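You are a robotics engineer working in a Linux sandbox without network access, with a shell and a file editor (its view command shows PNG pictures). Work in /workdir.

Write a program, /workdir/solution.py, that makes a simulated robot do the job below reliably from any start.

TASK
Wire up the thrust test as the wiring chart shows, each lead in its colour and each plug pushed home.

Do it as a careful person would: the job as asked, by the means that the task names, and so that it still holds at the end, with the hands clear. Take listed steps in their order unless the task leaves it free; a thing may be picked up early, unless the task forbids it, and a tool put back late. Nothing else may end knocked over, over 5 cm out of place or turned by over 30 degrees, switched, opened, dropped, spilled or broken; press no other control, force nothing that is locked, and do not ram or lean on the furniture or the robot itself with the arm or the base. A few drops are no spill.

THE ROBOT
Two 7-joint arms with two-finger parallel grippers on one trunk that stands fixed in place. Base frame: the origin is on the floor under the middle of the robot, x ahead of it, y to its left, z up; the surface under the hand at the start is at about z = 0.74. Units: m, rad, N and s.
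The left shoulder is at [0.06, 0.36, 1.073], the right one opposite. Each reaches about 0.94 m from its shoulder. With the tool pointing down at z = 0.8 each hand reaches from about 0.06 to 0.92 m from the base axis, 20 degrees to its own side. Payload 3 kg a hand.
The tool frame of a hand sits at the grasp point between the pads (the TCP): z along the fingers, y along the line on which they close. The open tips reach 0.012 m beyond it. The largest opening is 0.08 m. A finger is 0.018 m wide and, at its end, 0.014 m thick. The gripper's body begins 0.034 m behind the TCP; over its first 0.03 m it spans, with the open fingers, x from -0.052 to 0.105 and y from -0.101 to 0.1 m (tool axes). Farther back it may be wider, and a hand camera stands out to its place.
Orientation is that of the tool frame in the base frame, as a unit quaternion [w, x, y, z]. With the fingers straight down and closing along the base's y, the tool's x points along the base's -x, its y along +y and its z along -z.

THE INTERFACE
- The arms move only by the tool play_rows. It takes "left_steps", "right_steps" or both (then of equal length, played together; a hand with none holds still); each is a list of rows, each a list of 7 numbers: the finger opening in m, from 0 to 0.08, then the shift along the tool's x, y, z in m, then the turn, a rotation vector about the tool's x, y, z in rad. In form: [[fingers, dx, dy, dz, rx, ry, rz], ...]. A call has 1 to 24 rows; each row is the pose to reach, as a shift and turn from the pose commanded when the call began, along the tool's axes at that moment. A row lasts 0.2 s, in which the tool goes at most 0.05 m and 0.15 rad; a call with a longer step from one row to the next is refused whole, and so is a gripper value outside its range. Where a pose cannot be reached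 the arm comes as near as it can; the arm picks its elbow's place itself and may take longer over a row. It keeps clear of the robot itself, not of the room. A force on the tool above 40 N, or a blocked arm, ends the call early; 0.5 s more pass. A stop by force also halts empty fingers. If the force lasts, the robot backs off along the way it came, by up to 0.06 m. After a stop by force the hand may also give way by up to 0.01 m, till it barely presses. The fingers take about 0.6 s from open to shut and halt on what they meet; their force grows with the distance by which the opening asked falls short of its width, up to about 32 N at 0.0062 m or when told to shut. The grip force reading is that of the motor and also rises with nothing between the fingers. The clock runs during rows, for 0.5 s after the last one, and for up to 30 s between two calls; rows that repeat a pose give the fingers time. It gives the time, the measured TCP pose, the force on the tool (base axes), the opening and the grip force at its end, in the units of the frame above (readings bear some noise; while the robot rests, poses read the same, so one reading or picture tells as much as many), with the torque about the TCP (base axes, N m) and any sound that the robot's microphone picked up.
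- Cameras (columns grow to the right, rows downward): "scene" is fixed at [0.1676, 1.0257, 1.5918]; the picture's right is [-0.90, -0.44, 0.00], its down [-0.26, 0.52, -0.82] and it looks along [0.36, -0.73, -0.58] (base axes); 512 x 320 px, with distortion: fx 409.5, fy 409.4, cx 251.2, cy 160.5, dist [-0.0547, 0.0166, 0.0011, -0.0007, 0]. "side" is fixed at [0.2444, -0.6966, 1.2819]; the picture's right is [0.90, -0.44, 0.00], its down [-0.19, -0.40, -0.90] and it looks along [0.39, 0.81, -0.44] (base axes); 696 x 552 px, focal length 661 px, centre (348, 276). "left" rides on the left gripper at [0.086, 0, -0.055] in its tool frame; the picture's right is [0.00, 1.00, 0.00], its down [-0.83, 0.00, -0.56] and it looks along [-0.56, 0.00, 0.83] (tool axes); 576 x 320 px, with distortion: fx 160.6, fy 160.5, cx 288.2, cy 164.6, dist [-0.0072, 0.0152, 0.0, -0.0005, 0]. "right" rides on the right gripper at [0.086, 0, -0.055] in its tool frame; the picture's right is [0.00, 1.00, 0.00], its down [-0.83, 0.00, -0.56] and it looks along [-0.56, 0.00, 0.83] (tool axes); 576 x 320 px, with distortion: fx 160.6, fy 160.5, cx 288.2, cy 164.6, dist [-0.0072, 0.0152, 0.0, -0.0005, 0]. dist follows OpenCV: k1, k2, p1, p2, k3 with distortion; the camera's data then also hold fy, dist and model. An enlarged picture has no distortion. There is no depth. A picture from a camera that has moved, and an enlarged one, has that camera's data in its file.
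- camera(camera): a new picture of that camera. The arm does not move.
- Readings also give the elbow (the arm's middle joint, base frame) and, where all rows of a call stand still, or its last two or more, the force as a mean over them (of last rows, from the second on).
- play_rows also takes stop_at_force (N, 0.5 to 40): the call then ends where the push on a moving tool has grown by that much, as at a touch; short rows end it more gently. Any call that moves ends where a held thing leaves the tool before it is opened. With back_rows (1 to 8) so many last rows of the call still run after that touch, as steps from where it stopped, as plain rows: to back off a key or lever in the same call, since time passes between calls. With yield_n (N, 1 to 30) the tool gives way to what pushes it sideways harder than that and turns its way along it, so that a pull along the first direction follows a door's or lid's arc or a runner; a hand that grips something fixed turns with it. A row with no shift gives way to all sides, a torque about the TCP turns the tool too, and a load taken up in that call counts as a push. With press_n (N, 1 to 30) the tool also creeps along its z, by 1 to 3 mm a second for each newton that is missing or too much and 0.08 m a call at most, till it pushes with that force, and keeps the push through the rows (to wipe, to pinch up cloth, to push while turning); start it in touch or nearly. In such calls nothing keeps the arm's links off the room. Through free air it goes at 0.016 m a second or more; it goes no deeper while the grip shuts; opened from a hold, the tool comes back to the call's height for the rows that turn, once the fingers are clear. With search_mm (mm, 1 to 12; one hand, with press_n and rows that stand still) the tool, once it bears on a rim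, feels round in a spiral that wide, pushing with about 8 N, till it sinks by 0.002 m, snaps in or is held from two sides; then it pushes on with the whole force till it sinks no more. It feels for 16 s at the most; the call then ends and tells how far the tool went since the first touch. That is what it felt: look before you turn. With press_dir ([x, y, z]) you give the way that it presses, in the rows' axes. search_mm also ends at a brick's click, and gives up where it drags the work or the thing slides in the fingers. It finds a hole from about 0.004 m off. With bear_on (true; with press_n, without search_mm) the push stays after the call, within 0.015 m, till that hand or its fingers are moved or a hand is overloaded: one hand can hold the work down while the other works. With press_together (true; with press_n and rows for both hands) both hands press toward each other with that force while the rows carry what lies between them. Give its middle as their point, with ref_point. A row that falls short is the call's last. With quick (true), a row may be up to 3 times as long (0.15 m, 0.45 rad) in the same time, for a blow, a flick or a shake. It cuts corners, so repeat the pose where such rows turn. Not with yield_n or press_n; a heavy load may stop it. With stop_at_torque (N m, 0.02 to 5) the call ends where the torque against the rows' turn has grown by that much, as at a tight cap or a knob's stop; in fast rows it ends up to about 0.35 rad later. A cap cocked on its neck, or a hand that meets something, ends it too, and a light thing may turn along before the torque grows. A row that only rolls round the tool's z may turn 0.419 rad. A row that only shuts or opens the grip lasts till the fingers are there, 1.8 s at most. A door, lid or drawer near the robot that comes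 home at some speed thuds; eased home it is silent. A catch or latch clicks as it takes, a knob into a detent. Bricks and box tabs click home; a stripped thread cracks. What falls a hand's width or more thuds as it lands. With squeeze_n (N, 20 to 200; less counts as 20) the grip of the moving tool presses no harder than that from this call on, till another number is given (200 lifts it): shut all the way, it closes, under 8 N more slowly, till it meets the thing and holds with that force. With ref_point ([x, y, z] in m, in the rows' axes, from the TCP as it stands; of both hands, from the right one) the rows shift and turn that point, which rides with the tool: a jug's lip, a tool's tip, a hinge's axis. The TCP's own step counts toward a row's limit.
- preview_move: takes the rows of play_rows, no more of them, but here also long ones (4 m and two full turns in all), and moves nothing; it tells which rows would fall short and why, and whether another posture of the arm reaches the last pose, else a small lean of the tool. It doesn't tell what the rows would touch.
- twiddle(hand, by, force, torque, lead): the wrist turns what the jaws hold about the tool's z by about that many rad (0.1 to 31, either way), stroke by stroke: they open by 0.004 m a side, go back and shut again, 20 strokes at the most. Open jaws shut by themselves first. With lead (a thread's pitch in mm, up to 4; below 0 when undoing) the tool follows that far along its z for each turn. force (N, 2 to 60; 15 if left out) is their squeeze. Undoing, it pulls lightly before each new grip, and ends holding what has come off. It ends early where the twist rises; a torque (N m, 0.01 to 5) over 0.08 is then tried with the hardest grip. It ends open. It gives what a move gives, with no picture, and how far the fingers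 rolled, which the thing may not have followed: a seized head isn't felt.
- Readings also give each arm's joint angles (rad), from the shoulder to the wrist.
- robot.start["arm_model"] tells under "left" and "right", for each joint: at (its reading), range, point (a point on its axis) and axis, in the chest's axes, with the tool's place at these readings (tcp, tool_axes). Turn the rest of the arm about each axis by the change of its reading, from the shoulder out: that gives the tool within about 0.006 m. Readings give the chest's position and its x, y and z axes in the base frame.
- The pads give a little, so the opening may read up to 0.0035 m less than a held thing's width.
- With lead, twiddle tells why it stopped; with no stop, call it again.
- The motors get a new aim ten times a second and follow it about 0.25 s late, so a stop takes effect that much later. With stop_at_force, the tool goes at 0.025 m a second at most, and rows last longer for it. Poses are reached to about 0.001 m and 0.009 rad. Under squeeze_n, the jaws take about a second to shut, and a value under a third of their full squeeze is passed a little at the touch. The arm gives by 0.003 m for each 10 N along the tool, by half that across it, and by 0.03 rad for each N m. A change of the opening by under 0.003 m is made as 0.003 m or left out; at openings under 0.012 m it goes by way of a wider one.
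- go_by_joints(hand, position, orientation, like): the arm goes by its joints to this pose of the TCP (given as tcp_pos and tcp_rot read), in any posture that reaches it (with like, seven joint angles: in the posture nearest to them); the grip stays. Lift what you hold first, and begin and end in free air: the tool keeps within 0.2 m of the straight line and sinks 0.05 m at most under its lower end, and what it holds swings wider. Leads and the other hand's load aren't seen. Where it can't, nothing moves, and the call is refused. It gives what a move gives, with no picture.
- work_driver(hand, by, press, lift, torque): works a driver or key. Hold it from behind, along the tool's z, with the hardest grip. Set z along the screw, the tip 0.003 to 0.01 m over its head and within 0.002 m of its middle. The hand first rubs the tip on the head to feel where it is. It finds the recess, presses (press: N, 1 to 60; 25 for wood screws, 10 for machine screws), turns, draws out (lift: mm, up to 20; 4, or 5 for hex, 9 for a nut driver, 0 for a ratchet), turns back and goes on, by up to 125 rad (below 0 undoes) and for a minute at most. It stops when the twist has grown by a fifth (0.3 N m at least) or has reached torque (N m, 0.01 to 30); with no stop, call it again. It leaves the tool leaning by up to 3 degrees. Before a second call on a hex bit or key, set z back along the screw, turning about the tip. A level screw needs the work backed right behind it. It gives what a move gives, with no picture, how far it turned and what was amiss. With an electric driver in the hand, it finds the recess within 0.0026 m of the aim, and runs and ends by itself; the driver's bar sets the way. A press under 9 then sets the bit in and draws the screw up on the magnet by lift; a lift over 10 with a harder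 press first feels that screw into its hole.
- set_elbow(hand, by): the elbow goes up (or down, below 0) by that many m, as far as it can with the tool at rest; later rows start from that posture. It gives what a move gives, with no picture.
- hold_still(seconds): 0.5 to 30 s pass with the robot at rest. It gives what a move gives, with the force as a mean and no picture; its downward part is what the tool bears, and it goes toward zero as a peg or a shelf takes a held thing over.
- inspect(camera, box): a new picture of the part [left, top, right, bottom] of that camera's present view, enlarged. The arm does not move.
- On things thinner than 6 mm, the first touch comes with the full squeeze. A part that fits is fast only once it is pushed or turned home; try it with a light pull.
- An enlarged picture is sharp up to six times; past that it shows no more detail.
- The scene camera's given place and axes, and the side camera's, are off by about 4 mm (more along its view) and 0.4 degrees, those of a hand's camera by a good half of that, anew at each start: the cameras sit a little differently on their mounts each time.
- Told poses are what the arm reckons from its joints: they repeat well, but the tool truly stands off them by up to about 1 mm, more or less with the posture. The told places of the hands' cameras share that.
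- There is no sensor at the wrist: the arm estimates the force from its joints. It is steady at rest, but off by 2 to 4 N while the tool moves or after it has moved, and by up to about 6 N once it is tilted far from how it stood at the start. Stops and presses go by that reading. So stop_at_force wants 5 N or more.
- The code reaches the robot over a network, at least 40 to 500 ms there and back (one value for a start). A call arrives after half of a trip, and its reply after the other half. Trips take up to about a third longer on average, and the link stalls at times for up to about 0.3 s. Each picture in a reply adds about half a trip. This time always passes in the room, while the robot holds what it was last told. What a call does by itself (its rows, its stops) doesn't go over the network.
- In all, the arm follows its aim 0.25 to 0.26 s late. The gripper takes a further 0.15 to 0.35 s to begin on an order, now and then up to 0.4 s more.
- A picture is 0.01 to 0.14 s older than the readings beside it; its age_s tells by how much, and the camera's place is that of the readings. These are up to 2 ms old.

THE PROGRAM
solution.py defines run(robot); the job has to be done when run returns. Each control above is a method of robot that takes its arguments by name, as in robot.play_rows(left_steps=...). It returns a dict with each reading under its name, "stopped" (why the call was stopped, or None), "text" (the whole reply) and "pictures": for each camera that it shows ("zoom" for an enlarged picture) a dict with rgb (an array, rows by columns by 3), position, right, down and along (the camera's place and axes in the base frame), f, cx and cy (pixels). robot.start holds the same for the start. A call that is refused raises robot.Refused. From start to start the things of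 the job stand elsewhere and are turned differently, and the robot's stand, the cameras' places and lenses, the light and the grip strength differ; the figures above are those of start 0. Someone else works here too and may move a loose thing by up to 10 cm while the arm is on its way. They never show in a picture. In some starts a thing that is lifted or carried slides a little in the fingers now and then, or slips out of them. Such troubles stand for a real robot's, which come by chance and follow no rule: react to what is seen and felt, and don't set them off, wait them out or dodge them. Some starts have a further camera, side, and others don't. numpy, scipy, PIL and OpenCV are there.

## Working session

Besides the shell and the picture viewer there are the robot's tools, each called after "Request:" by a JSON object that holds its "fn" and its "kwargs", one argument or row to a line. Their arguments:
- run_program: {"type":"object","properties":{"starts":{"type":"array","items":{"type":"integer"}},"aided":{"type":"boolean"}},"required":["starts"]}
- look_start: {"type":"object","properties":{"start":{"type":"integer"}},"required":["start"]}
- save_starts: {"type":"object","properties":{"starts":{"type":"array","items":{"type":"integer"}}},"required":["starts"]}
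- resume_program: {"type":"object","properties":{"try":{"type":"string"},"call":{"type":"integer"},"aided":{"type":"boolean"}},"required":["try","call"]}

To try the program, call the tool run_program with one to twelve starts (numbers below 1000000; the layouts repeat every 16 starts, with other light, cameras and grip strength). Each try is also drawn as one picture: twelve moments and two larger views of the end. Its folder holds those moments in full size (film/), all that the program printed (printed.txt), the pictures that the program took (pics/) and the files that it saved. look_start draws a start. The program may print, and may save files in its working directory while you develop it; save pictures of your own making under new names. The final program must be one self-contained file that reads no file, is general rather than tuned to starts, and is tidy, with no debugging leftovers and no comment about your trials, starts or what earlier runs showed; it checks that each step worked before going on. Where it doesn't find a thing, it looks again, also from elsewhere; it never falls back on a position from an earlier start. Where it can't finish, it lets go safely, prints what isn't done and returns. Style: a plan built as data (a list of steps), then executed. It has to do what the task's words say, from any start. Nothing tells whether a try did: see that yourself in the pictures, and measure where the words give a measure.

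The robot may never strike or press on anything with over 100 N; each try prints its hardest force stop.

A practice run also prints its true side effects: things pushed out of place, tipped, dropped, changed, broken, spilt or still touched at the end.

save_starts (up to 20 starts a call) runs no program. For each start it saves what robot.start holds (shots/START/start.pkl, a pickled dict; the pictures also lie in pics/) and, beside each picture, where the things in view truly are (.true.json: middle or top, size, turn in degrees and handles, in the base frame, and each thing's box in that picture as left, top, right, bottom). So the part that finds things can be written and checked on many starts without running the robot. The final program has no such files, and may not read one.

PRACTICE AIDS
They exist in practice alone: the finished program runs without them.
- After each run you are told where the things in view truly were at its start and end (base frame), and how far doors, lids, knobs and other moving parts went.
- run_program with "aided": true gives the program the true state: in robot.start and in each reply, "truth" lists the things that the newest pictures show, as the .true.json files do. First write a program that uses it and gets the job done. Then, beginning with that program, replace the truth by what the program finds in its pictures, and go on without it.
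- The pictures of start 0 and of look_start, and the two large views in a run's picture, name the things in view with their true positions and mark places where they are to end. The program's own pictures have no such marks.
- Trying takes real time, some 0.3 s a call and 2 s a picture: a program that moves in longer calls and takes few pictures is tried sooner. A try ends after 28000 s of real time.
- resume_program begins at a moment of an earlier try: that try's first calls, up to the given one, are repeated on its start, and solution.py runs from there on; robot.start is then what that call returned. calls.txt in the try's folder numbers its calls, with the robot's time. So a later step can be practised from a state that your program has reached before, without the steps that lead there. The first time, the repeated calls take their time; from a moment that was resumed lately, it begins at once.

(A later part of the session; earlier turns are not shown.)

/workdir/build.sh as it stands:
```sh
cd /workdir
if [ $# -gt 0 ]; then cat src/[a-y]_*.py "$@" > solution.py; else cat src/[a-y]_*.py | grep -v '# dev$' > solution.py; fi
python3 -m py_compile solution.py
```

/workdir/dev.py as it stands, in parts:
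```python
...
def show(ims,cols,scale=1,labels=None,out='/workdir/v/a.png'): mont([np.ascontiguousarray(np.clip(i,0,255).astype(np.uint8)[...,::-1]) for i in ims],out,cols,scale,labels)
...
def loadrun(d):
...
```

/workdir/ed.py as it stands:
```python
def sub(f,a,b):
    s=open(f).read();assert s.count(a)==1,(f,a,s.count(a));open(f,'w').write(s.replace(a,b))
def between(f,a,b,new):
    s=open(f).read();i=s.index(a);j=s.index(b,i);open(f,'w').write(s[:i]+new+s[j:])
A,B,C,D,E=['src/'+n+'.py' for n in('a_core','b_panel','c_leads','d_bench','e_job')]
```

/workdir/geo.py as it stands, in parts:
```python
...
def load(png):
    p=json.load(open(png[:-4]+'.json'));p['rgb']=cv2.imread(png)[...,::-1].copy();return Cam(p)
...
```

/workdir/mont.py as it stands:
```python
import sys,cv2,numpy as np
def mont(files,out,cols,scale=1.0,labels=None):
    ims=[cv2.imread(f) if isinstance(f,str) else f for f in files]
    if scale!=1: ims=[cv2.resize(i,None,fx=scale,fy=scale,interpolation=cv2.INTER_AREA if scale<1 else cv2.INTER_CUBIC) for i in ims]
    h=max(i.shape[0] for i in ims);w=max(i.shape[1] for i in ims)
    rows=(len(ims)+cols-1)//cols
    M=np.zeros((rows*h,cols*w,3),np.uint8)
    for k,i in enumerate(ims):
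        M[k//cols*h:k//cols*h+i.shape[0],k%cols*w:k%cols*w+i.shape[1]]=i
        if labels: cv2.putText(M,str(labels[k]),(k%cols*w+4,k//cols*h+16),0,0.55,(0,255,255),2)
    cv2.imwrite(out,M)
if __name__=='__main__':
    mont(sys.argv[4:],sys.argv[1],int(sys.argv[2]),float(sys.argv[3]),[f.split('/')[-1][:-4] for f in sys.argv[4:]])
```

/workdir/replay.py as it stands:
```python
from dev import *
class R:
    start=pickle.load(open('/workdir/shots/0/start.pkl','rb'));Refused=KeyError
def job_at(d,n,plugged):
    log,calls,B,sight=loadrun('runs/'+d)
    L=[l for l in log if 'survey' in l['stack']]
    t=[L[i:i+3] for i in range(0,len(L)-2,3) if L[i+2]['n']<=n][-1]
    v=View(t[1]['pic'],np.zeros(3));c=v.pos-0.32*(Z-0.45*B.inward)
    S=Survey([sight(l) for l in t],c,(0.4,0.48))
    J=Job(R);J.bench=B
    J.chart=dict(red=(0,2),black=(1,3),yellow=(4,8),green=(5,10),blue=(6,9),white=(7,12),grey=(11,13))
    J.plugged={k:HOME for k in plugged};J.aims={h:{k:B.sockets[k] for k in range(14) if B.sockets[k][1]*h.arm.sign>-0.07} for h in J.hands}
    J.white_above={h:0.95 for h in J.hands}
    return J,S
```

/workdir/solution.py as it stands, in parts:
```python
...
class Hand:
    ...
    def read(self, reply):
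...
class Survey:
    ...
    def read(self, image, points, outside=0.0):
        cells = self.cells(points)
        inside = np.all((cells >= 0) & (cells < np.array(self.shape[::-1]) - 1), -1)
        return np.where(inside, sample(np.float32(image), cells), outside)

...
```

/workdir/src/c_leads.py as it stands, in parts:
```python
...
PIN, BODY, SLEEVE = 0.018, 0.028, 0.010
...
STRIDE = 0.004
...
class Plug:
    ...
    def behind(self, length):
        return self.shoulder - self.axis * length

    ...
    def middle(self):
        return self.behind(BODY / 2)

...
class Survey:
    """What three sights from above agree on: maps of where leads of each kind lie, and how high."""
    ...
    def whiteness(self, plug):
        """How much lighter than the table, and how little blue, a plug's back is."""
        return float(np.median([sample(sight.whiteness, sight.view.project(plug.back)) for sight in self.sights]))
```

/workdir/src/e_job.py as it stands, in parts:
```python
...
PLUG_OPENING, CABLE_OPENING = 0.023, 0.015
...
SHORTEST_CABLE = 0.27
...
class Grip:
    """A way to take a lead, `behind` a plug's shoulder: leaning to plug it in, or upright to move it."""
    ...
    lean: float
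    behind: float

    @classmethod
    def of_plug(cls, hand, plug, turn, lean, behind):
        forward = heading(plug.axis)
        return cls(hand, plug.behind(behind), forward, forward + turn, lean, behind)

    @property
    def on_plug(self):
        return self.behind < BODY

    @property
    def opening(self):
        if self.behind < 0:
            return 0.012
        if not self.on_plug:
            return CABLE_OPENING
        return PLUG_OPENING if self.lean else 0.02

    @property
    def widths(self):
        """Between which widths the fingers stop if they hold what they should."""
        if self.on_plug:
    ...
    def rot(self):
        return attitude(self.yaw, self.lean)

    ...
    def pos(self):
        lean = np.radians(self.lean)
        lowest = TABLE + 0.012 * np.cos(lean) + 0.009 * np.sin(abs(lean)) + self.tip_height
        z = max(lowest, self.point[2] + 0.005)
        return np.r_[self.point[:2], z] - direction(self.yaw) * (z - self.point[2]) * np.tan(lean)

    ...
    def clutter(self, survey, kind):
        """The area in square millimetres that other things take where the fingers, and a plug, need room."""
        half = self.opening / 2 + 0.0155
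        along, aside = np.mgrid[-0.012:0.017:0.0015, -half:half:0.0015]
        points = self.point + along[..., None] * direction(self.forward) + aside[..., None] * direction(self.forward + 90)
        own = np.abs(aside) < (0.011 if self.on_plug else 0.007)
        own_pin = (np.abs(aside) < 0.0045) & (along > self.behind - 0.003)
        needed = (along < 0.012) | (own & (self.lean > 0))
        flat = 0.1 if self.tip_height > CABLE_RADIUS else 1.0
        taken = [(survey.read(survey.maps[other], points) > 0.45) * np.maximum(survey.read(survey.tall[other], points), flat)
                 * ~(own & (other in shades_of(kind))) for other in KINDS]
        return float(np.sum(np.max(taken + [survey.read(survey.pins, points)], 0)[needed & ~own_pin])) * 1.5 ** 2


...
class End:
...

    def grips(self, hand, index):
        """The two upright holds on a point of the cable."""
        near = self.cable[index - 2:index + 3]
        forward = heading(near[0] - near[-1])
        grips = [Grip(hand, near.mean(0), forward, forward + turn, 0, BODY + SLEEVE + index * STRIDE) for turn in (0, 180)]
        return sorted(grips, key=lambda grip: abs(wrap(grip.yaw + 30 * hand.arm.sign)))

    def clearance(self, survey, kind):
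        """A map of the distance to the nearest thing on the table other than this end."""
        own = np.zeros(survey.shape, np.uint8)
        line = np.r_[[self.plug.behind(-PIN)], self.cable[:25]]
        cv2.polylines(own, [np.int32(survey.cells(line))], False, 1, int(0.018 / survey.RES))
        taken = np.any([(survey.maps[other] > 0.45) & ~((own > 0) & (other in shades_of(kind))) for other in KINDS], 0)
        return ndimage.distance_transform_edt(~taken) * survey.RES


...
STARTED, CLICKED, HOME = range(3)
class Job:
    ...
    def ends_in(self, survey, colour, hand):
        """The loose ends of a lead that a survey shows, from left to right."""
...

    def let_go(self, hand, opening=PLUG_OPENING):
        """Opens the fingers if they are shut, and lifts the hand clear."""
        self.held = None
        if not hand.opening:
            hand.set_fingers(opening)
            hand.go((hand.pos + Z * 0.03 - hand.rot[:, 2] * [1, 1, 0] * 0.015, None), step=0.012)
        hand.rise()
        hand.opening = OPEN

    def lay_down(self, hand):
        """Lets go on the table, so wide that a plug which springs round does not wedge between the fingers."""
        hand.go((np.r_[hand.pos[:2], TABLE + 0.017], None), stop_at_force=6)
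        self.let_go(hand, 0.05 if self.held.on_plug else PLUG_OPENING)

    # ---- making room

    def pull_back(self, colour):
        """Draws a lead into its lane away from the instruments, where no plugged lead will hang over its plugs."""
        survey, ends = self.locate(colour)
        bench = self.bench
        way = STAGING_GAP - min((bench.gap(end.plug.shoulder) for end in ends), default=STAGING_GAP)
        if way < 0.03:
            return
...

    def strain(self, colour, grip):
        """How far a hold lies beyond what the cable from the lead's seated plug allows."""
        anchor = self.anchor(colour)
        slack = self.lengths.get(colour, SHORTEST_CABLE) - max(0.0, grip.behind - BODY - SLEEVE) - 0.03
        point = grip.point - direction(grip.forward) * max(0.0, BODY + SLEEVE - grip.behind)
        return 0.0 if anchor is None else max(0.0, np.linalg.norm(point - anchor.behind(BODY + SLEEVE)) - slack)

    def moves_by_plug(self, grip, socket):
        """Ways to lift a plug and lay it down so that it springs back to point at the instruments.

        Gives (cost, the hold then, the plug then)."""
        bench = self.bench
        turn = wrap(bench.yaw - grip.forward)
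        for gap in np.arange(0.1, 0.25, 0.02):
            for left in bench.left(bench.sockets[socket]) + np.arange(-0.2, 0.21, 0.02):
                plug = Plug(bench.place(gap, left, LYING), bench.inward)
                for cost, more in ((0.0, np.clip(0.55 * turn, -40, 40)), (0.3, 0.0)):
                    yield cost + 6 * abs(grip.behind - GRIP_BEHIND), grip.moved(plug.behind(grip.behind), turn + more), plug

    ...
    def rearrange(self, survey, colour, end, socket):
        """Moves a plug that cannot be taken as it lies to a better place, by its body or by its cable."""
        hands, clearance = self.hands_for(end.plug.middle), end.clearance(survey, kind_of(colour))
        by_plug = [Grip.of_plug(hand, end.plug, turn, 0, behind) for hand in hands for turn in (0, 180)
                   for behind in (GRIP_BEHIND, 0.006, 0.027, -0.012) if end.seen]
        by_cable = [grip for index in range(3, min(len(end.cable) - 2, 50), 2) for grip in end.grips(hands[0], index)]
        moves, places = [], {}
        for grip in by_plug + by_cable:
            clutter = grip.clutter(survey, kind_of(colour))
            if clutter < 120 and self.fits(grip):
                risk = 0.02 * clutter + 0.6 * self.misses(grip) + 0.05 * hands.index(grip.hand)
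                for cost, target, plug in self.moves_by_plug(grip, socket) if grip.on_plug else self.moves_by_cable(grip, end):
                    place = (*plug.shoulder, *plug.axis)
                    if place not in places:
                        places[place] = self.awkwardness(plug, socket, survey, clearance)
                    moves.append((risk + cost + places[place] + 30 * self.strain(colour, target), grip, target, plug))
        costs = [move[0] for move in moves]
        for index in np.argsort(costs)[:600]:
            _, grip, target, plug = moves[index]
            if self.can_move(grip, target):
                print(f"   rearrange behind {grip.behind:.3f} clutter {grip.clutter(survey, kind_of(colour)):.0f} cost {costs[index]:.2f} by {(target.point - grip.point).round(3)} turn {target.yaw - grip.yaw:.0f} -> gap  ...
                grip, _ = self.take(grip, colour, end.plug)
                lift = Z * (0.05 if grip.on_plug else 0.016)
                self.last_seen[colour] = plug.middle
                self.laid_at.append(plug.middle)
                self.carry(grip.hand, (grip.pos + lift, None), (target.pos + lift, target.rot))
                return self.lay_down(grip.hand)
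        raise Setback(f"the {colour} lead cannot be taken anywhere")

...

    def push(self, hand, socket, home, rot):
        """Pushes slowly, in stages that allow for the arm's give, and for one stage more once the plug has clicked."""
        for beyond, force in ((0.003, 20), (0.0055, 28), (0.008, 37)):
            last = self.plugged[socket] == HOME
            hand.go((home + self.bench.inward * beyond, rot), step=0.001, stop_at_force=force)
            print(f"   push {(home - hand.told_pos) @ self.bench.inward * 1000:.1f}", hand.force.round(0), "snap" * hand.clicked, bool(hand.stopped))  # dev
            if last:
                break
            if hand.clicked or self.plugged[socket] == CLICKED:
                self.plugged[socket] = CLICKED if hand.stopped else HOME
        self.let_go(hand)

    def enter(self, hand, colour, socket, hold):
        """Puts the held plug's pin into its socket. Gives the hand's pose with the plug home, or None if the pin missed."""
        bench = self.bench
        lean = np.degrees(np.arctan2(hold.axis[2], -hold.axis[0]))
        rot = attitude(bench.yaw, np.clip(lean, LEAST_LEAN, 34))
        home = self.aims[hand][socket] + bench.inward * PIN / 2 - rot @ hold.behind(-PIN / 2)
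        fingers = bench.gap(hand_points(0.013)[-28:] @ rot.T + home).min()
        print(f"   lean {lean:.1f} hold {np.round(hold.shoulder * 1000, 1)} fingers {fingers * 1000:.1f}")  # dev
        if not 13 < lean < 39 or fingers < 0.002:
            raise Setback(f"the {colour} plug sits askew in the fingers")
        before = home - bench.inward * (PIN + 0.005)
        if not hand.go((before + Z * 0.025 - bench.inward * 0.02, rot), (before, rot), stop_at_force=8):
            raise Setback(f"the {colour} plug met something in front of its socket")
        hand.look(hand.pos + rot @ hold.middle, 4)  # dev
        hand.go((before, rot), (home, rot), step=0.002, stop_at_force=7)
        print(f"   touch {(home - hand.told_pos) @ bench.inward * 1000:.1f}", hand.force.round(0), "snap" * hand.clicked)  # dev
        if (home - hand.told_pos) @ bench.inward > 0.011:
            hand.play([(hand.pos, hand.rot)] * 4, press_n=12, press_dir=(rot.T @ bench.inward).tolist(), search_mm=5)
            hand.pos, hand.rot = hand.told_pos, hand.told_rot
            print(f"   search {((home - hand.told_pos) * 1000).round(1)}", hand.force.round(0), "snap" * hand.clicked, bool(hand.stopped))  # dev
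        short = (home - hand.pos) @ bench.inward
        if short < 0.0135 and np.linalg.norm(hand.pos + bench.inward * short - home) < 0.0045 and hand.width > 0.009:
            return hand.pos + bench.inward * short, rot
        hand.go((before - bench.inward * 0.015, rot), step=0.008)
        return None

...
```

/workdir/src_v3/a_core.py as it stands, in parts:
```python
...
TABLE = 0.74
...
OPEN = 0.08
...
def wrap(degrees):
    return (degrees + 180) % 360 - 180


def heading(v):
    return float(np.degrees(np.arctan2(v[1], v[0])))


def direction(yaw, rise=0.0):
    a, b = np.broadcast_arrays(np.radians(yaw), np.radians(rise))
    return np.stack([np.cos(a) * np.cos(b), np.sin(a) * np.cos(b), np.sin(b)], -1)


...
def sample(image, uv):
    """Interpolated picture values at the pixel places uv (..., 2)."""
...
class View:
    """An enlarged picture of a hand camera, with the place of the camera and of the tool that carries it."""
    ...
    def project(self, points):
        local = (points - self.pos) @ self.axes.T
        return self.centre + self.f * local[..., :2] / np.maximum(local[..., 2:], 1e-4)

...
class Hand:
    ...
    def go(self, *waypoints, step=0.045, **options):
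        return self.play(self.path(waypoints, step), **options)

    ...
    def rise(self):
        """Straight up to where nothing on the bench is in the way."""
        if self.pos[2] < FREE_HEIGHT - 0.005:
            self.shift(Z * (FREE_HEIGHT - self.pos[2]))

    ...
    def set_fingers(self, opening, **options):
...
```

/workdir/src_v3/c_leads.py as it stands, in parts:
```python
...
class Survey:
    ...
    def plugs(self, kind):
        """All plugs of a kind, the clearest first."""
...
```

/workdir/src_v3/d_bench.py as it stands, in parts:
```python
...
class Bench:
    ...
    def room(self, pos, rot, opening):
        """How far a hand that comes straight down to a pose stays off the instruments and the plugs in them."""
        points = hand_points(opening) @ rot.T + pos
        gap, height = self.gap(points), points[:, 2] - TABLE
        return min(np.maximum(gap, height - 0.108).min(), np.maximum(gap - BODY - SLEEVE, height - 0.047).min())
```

```bash
cd /workdir && python3 - <<'EOF'
from dev import *
log,calls,_=pickle.load(open('runs/016_start26/log.pkl','rb'))
for c in calls:
    if 521<c['n']<536:
        r=c['reply'];s=c['args'].get('hand') or ('left' if 'left_steps' in c['args'] else 'right')
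        print(c['n'],c['name'],c['stack'][1:3],s,r[s+'_tcp_pos'],r[s+'_ft_force'],r[s+'_grip_width'],r.get('heard'))
L=[l for l in log if 516<=l['n']<=536]
show([l['pic']['rgb'][::-1,::-1] for l in L],3,1,[str(l['n']) for l in L])
for l in L: print(l['n'],[(t['centre']) for t in l['truth'] if t['name']=='yellow plug'])
EOF
```

```text
522 go_by_joints ['take', 'rearrange'] left [0.5943, -0.0219, 0.9299] [-0.4, -1.0, -0.3] 0.0797 None
523 play_rows ['go', 'take'] left [0.5939, -0.0221, 0.7976] [0.4, -2.1, 0.1] 0.0158 None
524 play_rows ['go', 'take'] left [0.594, -0.0218, 0.7524] [0.2, -0.7, 0.0] 0.0158 None
525 play_rows ['set_fingers', 'take'] left [0.5946, -0.0219, 0.7528] [-0.3, -1.0, -0.3] 0.0028 None
526 play_rows ['go', 'carry'] left [0.6472, -0.1007, 0.7675] [-0.5, -0.5, -0.1] 0.0028 None
527 play_rows ['go', 'lay_down'] left [0.647, -0.1011, 0.7572] [-0.4, -1.1, -0.3] 0.0028 None
528 play_rows ['set_fingers', 'let_go'] left [0.6469, -0.1011, 0.7572] [-0.5, -1.0, -0.5] 0.0229 None
529 play_rows ['go', 'let_go'] left [0.647, -0.1007, 0.7868] [-0.1, -0.8, -1.7] 0.0229 None
530 play_rows ['go', 'shift'] left [0.6473, -0.1004, 0.9296] [0.4, -0.3, -3.8] 0.0232 None
531 go_by_joints ['survey', 'locate'] left [0.6266, 0.1356, 0.9886] [0.2, -1.0, 0.4] 0.0229 thud
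533 play_rows ['go', 'survey'] left [0.5393, 0.0581, 1.0131] [-1.0, -0.3, -0.5] 0.08 None
535 play_rows ['go', 'survey'] left [0.6263, -0.0177, 0.9895] [0.0, -0.9, 1.0] 0.08 None
517 [[0.648, 0.141, 0.746], [0.75, -0.035, 0.78]]
519 [[0.648, 0.141, 0.746], [0.75, -0.035, 0.78]]
521 [[0.648, 0.141, 0.746], [0.75, -0.035, 0.78]]
532 [[0.619, 0.131, 0.747], [0.75, -0.035, 0.78]]
534 [[0.619, 0.131, 0.747], [0.75, -0.035, 0.78]]
536 [[0.619, 0.131, 0.747], [0.75, -0.035, 0.78]]
```

View /workdir/v/a.png

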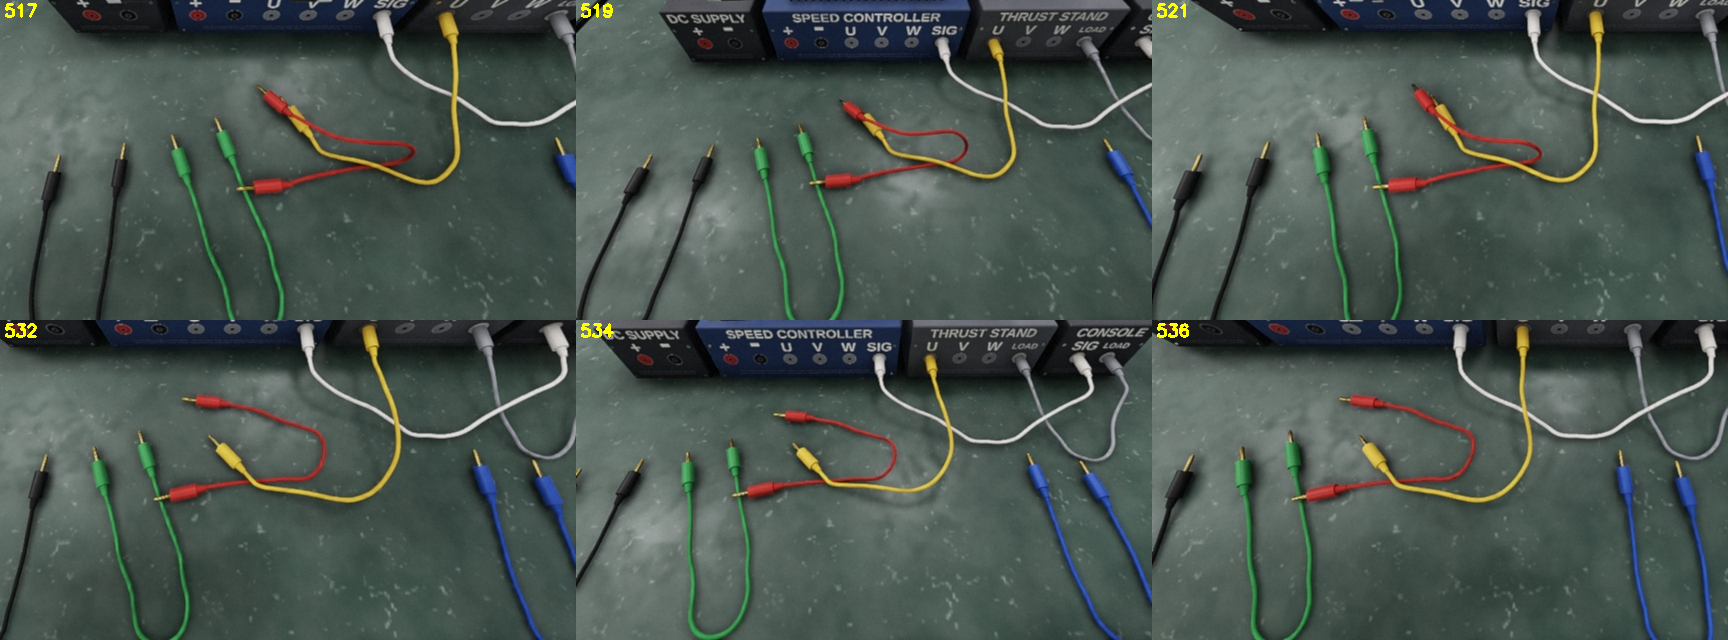

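```bash
cd /workdir && cat > /tmp/e6.py <<'EOF'
from ed import *
between(E,'    def push(self, hand, socket, home, rot):','    def enter(self','''    def push(self, hand, socket, home, rot):
        """Pushes slowly, in stages that allow for the arm's give, until the plug has clicked and stands at its stop."""
        for beyond, force in ((0.003, 20), (0.0055, 28), (0.008, 37)):
            was_home = self.plugged[socket] == HOME
            hand.go((home + self.bench.inward * beyond, rot), step=0.001, stop_at_force=force)
            print(f"   push {(home - hand.told_pos) @ self.bench.inward * 1000:.1f}", hand.force.round(0), "snap" * hand.clicked, bool(hand.stopped))  # dev
            if not was_home and (hand.clicked or self.plugged[socket] == CLICKED):
                self.plugged[socket] = CLICKED if hand.stopped else HOME
            if was_home or self.plugged[socket] == HOME and hand.force @ self.bench.inward < -22:
                break
        self.let_go(hand)

''')
between(E,'    def let_go(self, hand','    # ---- making room','''    def let_go(self, hand, opening=PLUG_OPENING):
        """Opens the fingers if they are shut, and wide once they are over the lead, so that it cannot wedge in them."""
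        self.held = None
        if not hand.opening:
            hand.set_fingers(opening)
            hand.go((hand.pos + Z * 0.03 - hand.rot[:, 2] * [1, 1, 0] * 0.015, None), step=0.012)
            hand.set_fingers(OPEN)
        hand.rise()
        hand.opening = OPEN

    def lay_down(self, hand):
        """Lets go on the table; of a plug so wide that it has room to spring round."""
        hand.go((np.r_[hand.pos[:2], TABLE + 0.017], None), stop_at_force=6)
        self.let_go(hand, 0.05 if self.held.on_plug else PLUG_OPENING)

''')
sub(E,'''    @property
    def opening(self):
''','''    @property
    def skew(self):
        """The angle between the pads and the lead."""
        return wrap(2 * (self.yaw - self.forward)) / 2

    @property
    def opening(self):
''')
sub(E,'            return CABLE_OPENING\n','            return CABLE_OPENING + 0.00025 * abs(self.skew)\n')
between(E,'''        along, aside = np.mgrid[-0.012:0.017''','''        flat = 0.1''','''        along, aside = np.mgrid[-0.012:0.017:0.0015, -half:half:0.0015]
        offsets = along[..., None] * direction(self.forward + self.skew) + aside[..., None] * direction(self.forward + self.skew + 90)
        points, ahead, off = self.point + offsets, offsets @ direction(self.forward), np.abs(offsets @ direction(self.forward + 90))
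        own = off < (0.011 if self.on_plug else 0.007)
        own_pin = (off < 0.0045) & (ahead > self.behind - 0.003)
        needed = (along < 0.012) | (own & (self.lean > 0))
''')
between(E,'    def grips(self, hand, index):','    def clearance(self','''    def grips(self, hand, index, skews=(0,)):
        """Upright holds on a point of the cable, from either side."""
        near = self.cable[index - 2:index + 3]
        forward = heading(near[0] - near[-1])
        grips = [Grip(hand, near.mean(0), forward, forward + turn + skew, 0, BODY + SLEEVE + index * STRIDE)
                 for turn in (0, 180) for skew in skews]
        return sorted(grips, key=lambda grip: abs(wrap(grip.yaw + 30 * hand.arm.sign)))

''')
sub(E,'''for grip in end.grips(hands[0], index)]''','''
                    for grip in end.grips(hands[0], index, (0, -30, 30))]''')
sub(E,'''min(len(end.cable) - 2, 50), 2) \n''','''min(len(end.cable) - 2, 56), 2)\n''')
sub(E,'''risk = 0.02 * clutter + 0.6''','''risk = 0.02 * clutter + 0.01 * abs(grip.skew) + 0.6''')
sub(D,'''np.maximum(gap - BODY - SLEEVE, height - 0.047).min())''','''np.maximum(gap - BODY, height - 0.045).min())''')
EOF
PYTHONPATH=. python3 /tmp/e6.py; cat > t31.py <<'EOF'
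from replay import *
class Stop(Exception): pass
def take(*a): raise Stop
for d,n in(('016_start24',906),('016_start22',852),('016_start22',730)):
    J,S=job_at(d,n,[k for k in range(14) if k!=5]);B=J.bench;J.take=take
    J.lengths['green']=0.29
    end=J.ends_in(S,'green',J.left)[0];t0=time.time()
    try: J.rearrange(S,'green',end,5)
    except Stop: print(time.time()-t0)
EOF
python3 t31.py; grep -n "STRIDE \* len" src/e_job.py
```

```text
   rearrange behind 0.226 clutter 0 cost 2.60 by [ 0.07  -0.065 -0.007] turn 28 -> gap 0.051 left 0.003 yaw -2
0.3869318962097168
   rearrange behind 0.218 clutter 0 cost 2.60 by [ 0.066 -0.068 -0.007] turn 29 -> gap 0.057 left -0.004 yaw -2
0.4272346496582031
   rearrange behind 0.218 clutter 0 cost 2.58 by [ 0.067 -0.068 -0.007] turn 29 -> gap 0.057 left -0.003 yaw -2
0.4134705066680908
306:                        self.lengths[colour] = STRIDE * len(ends[0].cable)
```

```bash
cd /workdir && cat > /tmp/e7.py <<'EOF'
from ed import *
between(E,'    def strain(self, colour, grip):','    def moves_by_plug','''    def strain(self, colour, grip, target):
        """How far a move takes a hold beyond what the cable from the lead's seated plug allows."""
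        anchor, along = self.anchor(colour), grip.behind - BODY - SLEEVE
        if anchor is None:
            return 0.0
        now, then = (np.linalg.norm(hold.point + direction(hold.forward) * min(along, 0.0) - anchor.behind(BODY + SLEEVE))
                     for hold in (grip, target))
        return max(0.0, then - max(now, self.lengths.get(colour, SHORTEST_CABLE) - max(along, 0.0) - 0.03))

''')
sub(E,'self.strain(colour, target)','self.strain(colour, grip, target)')
EOF
PYTHONPATH=. python3 /tmp/e7.py; python3 t31.py; grep -h "pull back" runs/016_*/notes.txt | awk '{print $3,$12}' | tr -d , | sort | awk '{a[$1]=a[$1]" "$2} END{for(k in a)print k,a[k]}'
```

```text
   rearrange behind 0.210 clutter 0 cost 2.10 by [-0.008 -0.064 -0.006] turn 8 -> gap 0.072 left -0.010 yaw -22
0.36787843704223633
   rearrange behind 0.210 clutter 2 cost 2.05 by [-0.009 -0.064 -0.007] turn 8 -> gap 0.076 left -0.017 yaw -22
0.4358086585998535
   rearrange behind 0.210 clutter 0 cost 2.02 by [-0.009 -0.064 -0.007] turn 8 -> gap 0.076 left -0.017 yaw -23
0.4253268241882324
red  69 69 70 70 70 70
grey  70 70 70 70 70 70 71 71
yellow  75 75 75 75 75 75 76 76
white  43 89 89 90 90 90 90 90 95
black  69 69 69 69 69 69 69
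green  80 80 80 80 80
blue  70 70 70 70 70 70 70 70
```

```bash
cd /workdir && cat src/b_panel.py; bash build.sh; awk 'length>120{print FILENAME":"FNR": "length}' solution.py | wc -l; python3 -m pyflakes solution.py 2>&1 | head -3
```

```text
# ---------------------------------------------------------------- the camera's mount

# The seam between a dark pad and its light finger in the tool frame, y counted from the pad's face.
PAD_SEAM = np.array([(0.0094, 0.0092, 0.0071), (0.0094, 0.0092, -0.0068),
                     (0.0094, 0.0078, -0.0068), (-0.0086, 0.0078, -0.0068)])


def peak_offsets(profiles, offsets):
    """For each row of profiles: the offset of its highest value, between the samples, and that value."""
    best = np.clip(np.argmax(profiles, 1), 1, profiles.shape[1] - 2)
    a, b, c = (profiles[np.arange(len(best)), best + k] for k in (-1, 0, 1))
    between = np.clip((a - c) / np.minimum(2 * (a - 2 * b + c), -1e-9), -1, 1)
    return offsets[best] + between * (offsets[1] - offsets[0]), b


def measure_mount(view, width):
    """How far the camera sits off its told place in the tool frame, from a picture of the open fingers."""
    grey = cv2.GaussianBlur(view.rgb.mean(2), (0, 0), 1.0)
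    points, normals = [], []
    for sign in (1, -1):
        seam = (PAD_SEAM + Y * width / 2) * [1, sign, 1] @ view.tool_rot.T + view.tool_pos
        for a, b, shares in zip(seam, seam[1:], (np.linspace(0.1, 0.85, 14), [0.5], np.linspace(0.12, 0.85, 14))):
            du, dv = unit(view.project(b) - view.project(a))
            points += [a + (b - a) * share for share in shares]
            normals += [np.array([dv, -du]) * sign] * len(shares)
    points, normals = np.array(points), np.array(normals)

    def seen(error):
        return view.project(points - (error @ view.tool_rot.T)[..., None, :])

    grid = np.mgrid[-12:13, -8:9, -10:11].reshape(3, -1).T * 0.001
    uv = seen(grid)
    contrast = np.log((sample(grey, uv + 3 * normals) + 10) / (sample(grey, uv - 3 * normals) + 10))
    error = grid[np.argmax(np.minimum(contrast, 1.0).mean(1))]
    offsets = np.arange(-5, 5.1, 0.5)
    for _ in range(3):
        uv = seen(error)
        profiles = sample(grey, uv[:, None] + offsets[:, None] * normals[:, None])
        edges = uv + peak_offsets(np.gradient(profiles, axis=1), offsets)[0][:, None] * normals
        fit = least_squares(lambda e: np.sum((seen(e) - edges) * normals, 1), error,
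                            x_scale=1e-3, loss="soft_l1", f_scale=0.4)
        error = fit.x
    if np.mean(np.abs(fit.fun) < 1.0) < 0.8:
        raise Setback("the fingers' seams were not seen clearly")
    return error


# ---------------------------------------------------------------- the sockets

# Each instrument with its sockets from left to right, and the way from the first socket of all to its first.
INSTRUMENTS = [("supply", ["+", "-"], 0.0), ("controller", ["+", "-", "U", "V", "W", "SIG"], 0.124),
               ("stand", ["U", "V", "W", "LOAD"], 0.412), ("console", ["SIG", "LOAD"], 0.626)]
SOCKET_PITCH = 0.043
SOCKET_HEIGHT = 0.04
RING_RADIUS = 0.01
SOCKETS = [f"{name} {label}" for name, labels, _ in INSTRUMENTS for label in labels]
SOCKET_WAY = np.array([way + k * SOCKET_PITCH for _, labels, way in INSTRUMENTS for k in range(len(labels))])


def ring_likeness(grey, radius):
    """How well the edges around each pixel follow a circle of that radius."""
    grey = cv2.GaussianBlur(grey, (0, 0), 0.8)
    gx, gy = cv2.Sobel(grey, -1, 1, 0) / 8, cv2.Sobel(grey, -1, 0, 1) / 8
    power = gx * gx + gy * gy + 4
    reach = int(radius * 1.3) + 1
    v, u = np.mgrid[-reach:reach + 1, -reach:reach + 1]
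    band = np.exp(-((np.hypot(u, v) - radius) / (0.09 * radius)) ** 2)
    turn = 2 * np.arctan2(v, u)
    return (cv2.filter2D((gx * gx - gy * gy) / power, -1, np.float32(band * np.cos(turn)))
            + cv2.filter2D(2 * gx * gy / power, -1, np.float32(band * np.sin(turn)))) / band.sum()


def find_socket_row(views):
    """The rough places of all sockets and the heading in which a plug goes in, from views of the whole row."""
    xs, top, res, columns = np.arange(0.62, 0.94, 0.004), 0.7, 0.001, 1300
    likeness = np.zeros((len(xs), columns))
    for view in views:
        for k, x in enumerate(xs):
            rgb, shown = view.rectify(np.array([x, top, TABLE + SOCKET_HEIGHT + 16 * res]),
                                      -Y * res, -Z * res, columns, 33)
            found = ring_likeness(rgb.mean(2), RING_RADIUS / res) * shown.all(0)
            likeness[k] = np.maximum(likeness[k], found[15:18].max(0))
    likeness = ndimage.maximum_filter(likeness, (3, 9))
    way = SOCKET_WAY - SOCKET_WAY.mean()
    best = (0.0,)
    for yaw in np.arange(-12, 12.1, 0.5):
        rows = np.round(way * np.sin(np.radians(yaw)) / 0.004).astype(int)
        cols = np.round(way * np.cos(np.radians(yaw)) / res).astype(int)
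        total = sum(ndimage.shift(likeness, (-r, -c), order=0) for r, c in zip(rows, cols))
        total = ndimage.uniform_filter(total, (3, 9)) / len(way)
        k, column = np.unravel_index(np.argmax(total), total.shape)
        best = max(best, (total[k, column], yaw, xs[k], top - column * res))
    if best[0] < 0.36:
        raise Setback("the row of sockets was not found")
    _, yaw, x, y = best
    return np.array([x, y, TABLE + SOCKET_HEIGHT]) + way[:, None] * direction(yaw - 90), yaw


def find_ring(view, near, yaw, within=0.008):
    """The pixel at the middle of the socket ring that lies near a place, or None."""
    res, across = 0.0004, direction(yaw - 90)
    half = int((RING_RADIUS * 1.4 + within) / res)
    origin = near + (Z - across) * half * res
    rgb, shown = view.rectify(origin, across * res, -Z * res, 2 * half + 1, 2 * half + 1)
    grey = rgb.mean(2)
    edge = half - int(within / res)
    likeness = ring_likeness(grey, 0.96 * RING_RADIUS / res)[edge:-edge, edge:-edge]
    middle = np.array(np.unravel_index(np.argmax(likeness), likeness.shape)[::-1], float) + edge
    angles = np.linspace(0, 2 * np.pi, 72, endpoint=False)
    spokes = np.stack([np.cos(angles), np.sin(angles)], 1)
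    radii = RING_RADIUS / res + np.arange(-4, 4.1, 0.25)
    grey = cv2.GaussianBlur(grey, (0, 0), 0.8)
    for _ in range(2):
        uv = middle + spokes[:, None] * radii[:, None]
        rim, strength = peak_offsets(-np.gradient(sample(grey, uv), 0.25, axis=1), radii)
        fit = least_squares(lambda p: p[0] + spokes @ p[1:] - rim, [np.median(rim), 0, 0], loss="cauchy", f_scale=0.3)
        middle += fit.x[1:]
    good = (np.abs(fit.fun) < 0.7) & (strength > 2) & (sample(np.float32(shown), uv[:, -1]) > 0.99)
    if good.mean() < 0.7 or abs(fit.x[0] * res / RING_RADIUS - 1) > 0.1:
        return None
    return view.project(origin + (middle[0] * across - middle[1] * Z) * res)


def fit_instrument(sightings, rough, yaw):
    """The places of an instrument's sockets and their heading, from sightings (socket number, view, pixel)."""
    way = (np.arange(len(rough)) - (len(rough) - 1) / 2) * SOCKET_PITCH

    def places(p):
        return p[:3] + way[:, None] * direction(p[3] - 90)

    def misfit(p):
        errors = [(view.project(places(p)[k]) - uv) * np.linalg.norm(p[:3] - view.pos) / view.f / 0.0002
                  for k, view, uv in sightings]
        return np.concatenate([*errors, [(p[3] - yaw) / 0.5]])

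    if len({k for k, _, _ in sightings}) < 2 or len(sightings) < 3:
        raise Setback("too few sockets were seen")
    fit = least_squares(misfit, [*rough.mean(0), yaw], x_scale=[1e-3, 1e-3, 1e-3, 1], loss="soft_l1")
    if np.median(np.abs(fit.fun)) > 2.5:
        raise Setback("the sockets' pictures do not agree")
    return places(fit.x), fit.x[3]


# ---------------------------------------------------------------- the chart

# Logarithms of red over green and of blue over green, and of the brightness against white paper.
WIRE_TINTS = {"red": (1.45, 0.0, -0.95), "black": (0.0, 0.0, -1.9), "yellow": (0.2, -1.2, -0.35),
              "green": (-0.95, -0.65, -0.95), "blue": (-0.65, 0.75, -0.85), "white": (0.0, 0.0, -0.05),
              "grey": (0.0, 0.05, -0.5)}
COLOURS = list(WIRE_TINTS)


def tint(rgb):
    log = np.log(np.asarray(rgb) + 8)
    return np.stack([log[..., 0] - log[..., 1], log[..., 2] - log[..., 1], np.log(np.mean(rgb, -1) + 8)], -1)


def find_terminals(grey):
    """The chart's row of white terminal dots from left to right (the camera is upside down), and their radius."""
    least_light = cv2.GaussianBlur(grey, (0, 0), 0.7)
    best = (0.0,)
    for radius in np.arange(3.5, 8.1, 0.5):
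        v, u = np.mgrid[:grey.shape[0], :grey.shape[1]]
        pixels = np.stack([u, v], -1).astype(np.float32)

        def around(share, degrees):
            return np.array([sample(least_light, pixels + direction(a)[:2] * radius * share) for a in degrees])

        inside = np.minimum(around(0.65, range(0, 360, 45)).min(0), least_light)
        score = cv2.GaussianBlur(inside - around(1.4, range(-30, 211, 30)).max(0), (0, 0), 0.8)
        v, u = np.nonzero((score == ndimage.maximum_filter(score, 9)) & (score > 12))
        dots, weights = np.stack([u, v], 1).astype(float), score[v, u]
        for a in dots:
            for b in dots[dots[:, 0] > a[0] + 20 * radius]:
                along = unit(b - a)
                near = np.nonzero(np.abs((dots - a) @ [-along[1], along[0]]) < 2.0)[0]
                near = near[np.argsort(-weights[near])[:len(SOCKETS)]]
                if len(near) == len(SOCKETS) and weights[near].sum() > best[0]:
                    best = (weights[near].sum(), dots[near][np.argsort(-dots[near, 0])], radius)
    if not best[0]:
        raise Setback("the chart's terminals were not found")
    return best[1:]


def read_chart(view):
    """For each colour, the numbers of the two sockets that the chart joins with it."""
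    dots, _ = find_terminals(view.rgb.min(2))
    gaps = np.linalg.norm(np.diff(dots, axis=0), axis=1)
    pitch = np.median(gaps)
    between_instruments = np.diff(SOCKET_WAY) > 1.2 * SOCKET_PITCH
    if np.any((gaps > 1.3 * pitch) != between_instruments):
        raise Setback("the chart's terminals do not match the instruments")
    across = unit(dots[0] - dots[-1])
    down = np.array([across[1], -across[0]])
    stems = dots[:, None] + down * pitch * np.linspace(0.8, 1.25, 7)[:, None]
    paper = np.percentile(sample(view.rgb, stems + across * pitch / 2).reshape(-1, 3), 70, axis=0)
    strips = tint(np.median(sample(view.rgb, stems[:, :, None] + across * np.linspace(-0.8, 0.8, 5)[:, None]), (1, 2)))
    cost = np.linalg.norm((strips - tint(paper))[:, None] - np.repeat(list(WIRE_TINTS.values()), 2, 0), axis=2)
    terminals, wires = linear_sum_assignment(cost)
    chosen = cost[:, wires]
    swapped = chosen + chosen.T - np.diag(chosen)[:, None] - np.diag(chosen)
    if swapped[wires[:, None] // 2 != wires // 2].min() < 0.1:
        raise Setback("the chart's colours were not clear")
    return {colour: tuple(int(t) for t in terminals[wires // 2 == k]) for k, colour in enumerate(COLOURS)}


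33
python3.13: No module named pyflakes
```

```bash
cd /workdir && awk 'length>120{print FNR": "$0}' solution.py; python3 - <<'EOF'
import ast,re,collections
s=open('solution.py').read();t=ast.parse(s)
names=collections.Counter(re.findall(r'[A-Za-z_][A-Za-z_0-9]*',s))
print([n for n,c in names.items() if c==1 and any(isinstance(x,(ast.FunctionDef,ast.ClassDef)) and x.name==n or isinstance(x,ast.Name) and x.id==n and isinstance(x.ctx,ast.Store) or isinstance(x,ast.arg) and x.arg==n or isinstance(x,ast.Attribute) and x.attr==n and isinstance(x.ctx,ast.Store) for x in ast.walk(t))])
EOF
grep -n "def shift\|\.shift(\|white_above\|\bX\b" solution.py | head -30
```

```text
474:     backs = np.array([(0.0094, sign * (width / 2 + 0.0116), z) for sign in (1, -1) for z in np.linspace(-0.005, 0.005, 9)])
482:         for levels in ([(0.008, 0.0095, 0.0145), (-0.007, 0.0095, 0.0145)], [(-0.007, 0.0095, 0.0145), (-0.034, 0.012, 0.03)]):
528:         nearest = ndimage.distance_transform_edt(self.unseen[::step, ::step], return_distances=False, return_indices=True)
584:     zones = [(along > back) & (along < front) & (aside >= inner) & (aside < outer) for _, back, front, inner, outer in parts]
625:     rim = (BODY_RADIUS - 0.0002) * (view.axes[0] * np.cos(angles) + np.cross(axis, view.axes[0])[..., None, :] * np.sin(angles))
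655:             return np.concatenate([np.sum((outline(view, *model(p))[0] - found) * normals, 1) * weight / max(0.4, 0.0002 * scale)
734:             self.tall[kind] = np.float32((cv2.dilate(thick, disc(1)) > 0) | (self.heights[kind] > self.LEVELS[0] + 0.001))
738:             cv2.polylines(self.pins, [np.int32(np.round(self.cells([plug.shoulder, plug.behind(0.002 - PIN)])))], False, 1, 2)
747:         return np.array([cv2.warpPerspective(image, self.homography(sight.view, z), self.shape[::-1], borderValue=outside,
781:             candidates += [(row.max(), yaws[row.argmax()], *(self.origin + np.array(cell) * self.RES), self.LEVELS[level])
791:                 if share > 0.3 and fill > 0.6 and share + fill > 1.1 and not any(plug.overlaps(other) for other in found):
813:             _, first = np.unique(np.c_[np.round(points[order] / 0.002), np.round(new_yaws[order] / 15)], axis=0, return_index=True)
819:             if totals[0] < best[0] - 3 or count > 30 and any(np.linalg.norm(paths[0, -1] - end[:2]) < 0.005 for end in ends):
832:     profiles = [([(-0.025, -0.034), (0.025, -0.034), (-0.031, -0.046), (0.031, -0.046), (-0.031, -0.1), (0.031, -0.1)], 0.101),
949:         offsets = along[..., None] * direction(self.forward + self.skew) + aside[..., None] * direction(self.forward + self.skew + 90)
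950:         points, ahead, off = self.point + offsets, offsets @ direction(self.forward), np.abs(offsets @ direction(self.forward + 90))
955:         taken = [(survey.read(survey.maps[other], points) > 0.45) * np.maximum(survey.read(survey.tall[other], points), flat)
1054:         hand.travel(np.array([0.55, 0.25 * hand.arm.sign + 3 * self.elsewhere, 1.0]), attitude(0, -10 + 5 * self.attempt))
1127:         self.last_seen = {colour: (np.min(middles, 0) + np.max(middles, 0)) / 2 for colour, middles in seen.items() if middles}
1141:         return any(other != colour and kind_of(other) == kind_of(colour) and self.open_sockets(other) for other in COLOURS)
1170:             hand = next(hand for hand in self.hands_for(centre) if hand in self.white_above or not self.has_twin(colour))
1295:         free = survey.read(clearance, np.array([plug.behind(length) for length in (0.0, GRIP_BEHIND, BODY)]), 0.03).min()
1299:         return cost + 10 * max(0.0, abs(self.bench.left(plug.middle)) - 0.42) + 0.002 * abs(wrap(heading(plug.axis) - self.bench.yaw))
1306:         now, then = (np.linalg.norm(hold.point + direction(hold.forward) * min(along, 0.0) - anchor.behind(BODY + SLEEVE))
1320:                     yield cost + 6 * abs(grip.behind - GRIP_BEHIND), grip.moved(plug.behind(grip.behind), turn + more), plug
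1347:                 for cost, target, plug in self.moves_by_plug(grip, socket) if grip.on_plug else self.moves_by_cable(grip, end):
1351:                     moves.append((risk + cost + places[place] + 30 * self.strain(colour, grip, target), grip, target, plug))
1368:         left = self.bench.left(0.6 * self.bench.sockets[socket] + 0.4 * self.bench.sockets[list(self.chart[colour])].mean(0))
1391:         """Puts the held plug's pin into its socket. Gives the hand's pose with the plug home, or None if the pin missed."""
1433:             return [(ends[0], min(sockets, key=lambda k: np.linalg.norm(self.bench.sockets[k] - ends[0].plug.shoulder)))]
1456:             grips = [Grip.of_plug(hand, end.plug, turn, lean, GRIP_BEHIND) for turn, lean in ((0, LEAN), (-12, LEAN), (12, LEAN), (0, LEAST_LEAN))
1531:                 hand.go((np.r_[hand.pos[:2], max(hand.pos[2], TABLE + 0.07)], None), (np.r_[pos[:2], TABLE + 0.07], self.held.rot), stop_at_force=8)
1556: WIRING = [*[Step(Job.wire, (colour,), tries=6) for colour in ("grey", "white", "yellow", "blue", "black", "red", "green")],
['run']
10:X, Y, Z = np.eye(3)
192:    def shift(self, by, **options):
201:            self.shift(Z * (FREE_HEIGHT - self.pos[2]))
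324:        total = sum(ndimage.shift(likeness, (-r, -c), order=0) for r, c in zip(rows, cols))
743:        return lens @ np.stack([Y * self.RES, X * self.RES, np.r_[self.origin, z] - view.pos], 1)
1007:        self.last_seen, self.lanes, self.lengths, self.white_above = {}, {}, {}, {}
1103:        if len(values) in (3, 4) and hand not in self.white_above:
1106:                self.white_above[hand] = 0.4 * values[split - 1] + 0.6 * values[split]
1123:            for value, plug in plugs if hand in self.white_above else []:
1124:                seen["white" if value > self.white_above[hand] else "grey"].append(plug.middle)
1125:        if not self.white_above:
1157:            ends = [end for end, value in zip(ends, values) if (value > self.white_above[hand]) == (colour == "white")]
1170:            hand = next(hand for hand in self.hands_for(centre) if hand in self.white_above or not self.has_twin(colour))
```

```bash
cd /workdir && for d in runs/01[356]_*; do [ -f $d/notes.txt ] && echo "${d#runs/}: $(grep -E 'pale (left|right)' $d/notes.txt | sed -E 's/.*pale //' | tr '\n' ' ')"; done; python3 t20.py 2>/dev/null; cat t20.py
```

```text
013_start0: left [0.77 0.77] right [1.1  1.1  0.62 0.41] 
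013_start1: left [0.78] right [0.83 0.84 0.55 0.59] 
013_start2: left [1.06 1.06] right [1.02 1.02 0.72 0.64] 
013_start4: left [1.19 1.2 ] right [1.12 0.69 1.21 0.65] 
013_start6: left [1.19 1.12] right [0.95 0.91 0.66 0.61] 
013_start7: left [1.28 1.17] right [1.   0.65 0.92 0.71] 
013_start8: left [0.9] right [1.11 1.11 0.67 0.59] 
013_start9: left [1.03 1.03] right [1.05 1.05 0.61 0.59] 
015_start10: left [1.14 1.09] right [1.01 0.61 1.01 0.61] 
015_start11: left [0.96 0.96] right [0.93 0.93 0.67 0.61] 
015_start12: left [1.22 1.22] right [0.91 0.63 0.91 0.6 ] 
015_start13: left [1.13 1.13] right [1.   1.   0.51 0.52] 
015_start14: left [1.22 1.22] right [1.08 0.62 1.08 0.64] 
015_start15: left [1.1] right [0.62 1.2  1.17 0.66] 
015_start18: left [0.87 0.87] right [0.71 0.7  0.58 0.51] left [0.79 0.79] right [0.77 0.77 0.57 0.51] 
015_start20: left [1.27 1.27] right [1.   0.99 0.7  0.66] 
015_start23: left [1.35 1.2 ] right [0.69 1.08 0.7  1.01] 
015_start3: left [1.14 1.14] right [0.95 0.94 0.57 0.6 ] 
015_start5: left [1.05 1.05] right [0.91 0.48 0.53 0.9 ] 
016_start19: left [1.32 1.32] right [0.6  1.06 1.05 0.67] 
016_start22: left [0.9  0.89] right [0.89 0.87 0.61 0.59] 
016_start24: left [1.08] right [1.01 1.02 0.67 0.59] 
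016_start25: left [1.09 1.09] right [1.   1.01 0.69 0.68] 
016_start26: left [1.11 1.11] right [0.64 0.64 0.85 0.93] 
016_start27: left [0.92 0.93] right [0.85 0.87 0.61 0.57] 
016_start28: left [1.03 1.08] right [1.04 1.03 0.63 0.62] 
016_start29: left [1.22 1.22] right [1.08 1.1  0.62 0.66] 
from dev import *
ims=[];lab=[]
for d in sys.argv[2:]:
    log,calls,B,sight=loadrun(d)
    L=[l for l in log if 'survey' in l['stack'] and 'advance' in l['stack'] or 'survey' in l['stack'] and 'plug_in' in l['stack']][1::3]
    L=L[::max(1,len(L)//int(sys.argv[1]))][:int(sys.argv[1])]
    ims+=[l['pic']['rgb'][::-1,::-1] for l in L];lab+=['%s %d'%(d[5:],l['n']) for l in L]
show(ims,4,0.75,lab)
```

```bash
cd /workdir && grep "pale \[" runs/015_start18/notes.txt | cut -c1-80; cat > t32.py <<'EOF'
from dev import *
ims=[];lab=[]
for d in sys.argv[1:]:
    log,calls,B,sight=loadrun('runs/'+d)
    L=[l for l in log if 'survey' in l['stack']]
    t=L[9:12]
    v=View(t[1]['pic'],np.zeros(3));c=v.pos-0.32*(Z-0.45*B.inward)
    ss=[sight(l) for l in t];S=Survey(ss,c,(0.4,0.48))
    ims.append(t[1]['pic']['rgb'][::-1,::-1]);lab.append(d)
    for p in sorted(S.plugs['pale'],key=lambda p:-p.middle[1]):
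        print(d,p.middle.round(3),round(S.whiteness(p),2),[np.median(sample(s.view.rgb,s.view.project(p.back)),0).round().astype(int).tolist() for s in ss])
show(ims,3,1,lab)
EOF
python3 t32.py 015_start18 016_start26 013_start1 016_start27 015_start20 015_start14
```

```text
[101 120s]    pale [0.68 0.5  0.48] 0.69
[131 171s]    pale [0.72 0.58 0.72] 0.69
[199 288s]    pale [0.49 0.7  0.51 0.7 ] 0.69
[222 328s]    pale [0.7  0.7  0.45] 0.69
015_start18 [0.729 0.03  0.748] 0.7 [[249, 245, 242], [246, 242, 238], [253, 247, 244]]
015_start18 [ 0.742 -0.02   0.748] 0.68 [[249, 244, 241], [248, 244, 241], [252, 247, 244]]
015_start18 [ 0.701 -0.223  0.746] 0.48 [[215, 213, 213], [217, 215, 215], [213, 212, 212]]
015_start18 [ 0.689 -0.274  0.746] 0.51 [[228, 225, 224], [220, 217, 218], [220, 218, 218]]
016_start26 [ 0.644 -0.046  0.749] 0.79 [[211, 214, 219], [197, 200, 204], [200, 203, 207]]
016_start26 [ 0.621 -0.058  0.747] 0.92 [[235, 240, 246], [226, 230, 237], [230, 235, 240]]
016_start26 [ 0.675 -0.252  0.747] 0.58 [[178, 185, 199], [175, 182, 195], [177, 185, 198]]
016_start26 [ 0.694 -0.301  0.747] 0.59 [[182, 188, 202], [176, 182, 195], [181, 188, 203]]
013_start1 [ 0.643 -0.003  0.749] 0.88 [[255, 255, 255], [255, 255, 255], [255, 255, 255]]
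013_start1 [ 0.622 -0.049  0.748] 0.88 [[254, 255, 255], [255, 255, 255], [255, 254, 253]]
013_start1 [ 0.723 -0.272  0.747] 0.55 [[234, 228, 224], [244, 238, 233], [220, 215, 210]]
013_start1 [ 0.724 -0.324  0.747] 0.59 [[242, 237, 234], [253, 248, 243], [232, 227, 223]]
016_start27 [ 0.689 -0.042  0.748] 0.87 [[250, 241, 236], [255, 255, 253], [255, 247, 242]]
016_start27 [ 0.696 -0.093  0.748] 0.87 [[251, 243, 237], [255, 254, 250], [255, 247, 242]]
016_start27 [ 0.69  -0.258  0.747] 0.54 [[210, 208, 211], [224, 220, 225], [208, 206, 210]]
016_start27 [ 0.678 -0.308  0.747] 0.57 [[220, 216, 219], [226, 222, 226], [214, 211, 214]]
015_start20 [ 0.732 -0.088  0.748] 1.09 [[251, 255, 249], [238, 243, 235], [254, 254, 253]]
015_start20 [ 0.738 -0.132  0.748] 1.02 [[249, 254, 246], [237, 242, 233], [254, 254, 251]]
015_start20 [ 0.746 -0.353  0.747] 0.6 [[201, 209, 208], [186, 194, 192], [201, 209, 210]]
015_start20 [ 0.748 -0.405  0.747] 0.66 [[210, 219, 217], [198, 206, 205], [211, 220, 218]]
015_start14 [ 0.704 -0.001  0.747] 1.1 [[253, 253, 253], [254, 254, 254], [255, 255, 253]]
015_start14 [ 0.697 -0.052  0.746] 1.07 [[254, 254, 254], [255, 255, 254], [254, 252, 249]]
015_start14 [ 0.721 -0.255  0.746] 0.52 [[212, 212, 218], [204, 206, 214], [188, 190, 194]]
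015_start14 [ 0.715 -0.306  0.747] 0.64 [[225, 225, 231], [221, 222, 228], [211, 213, 219]]
```

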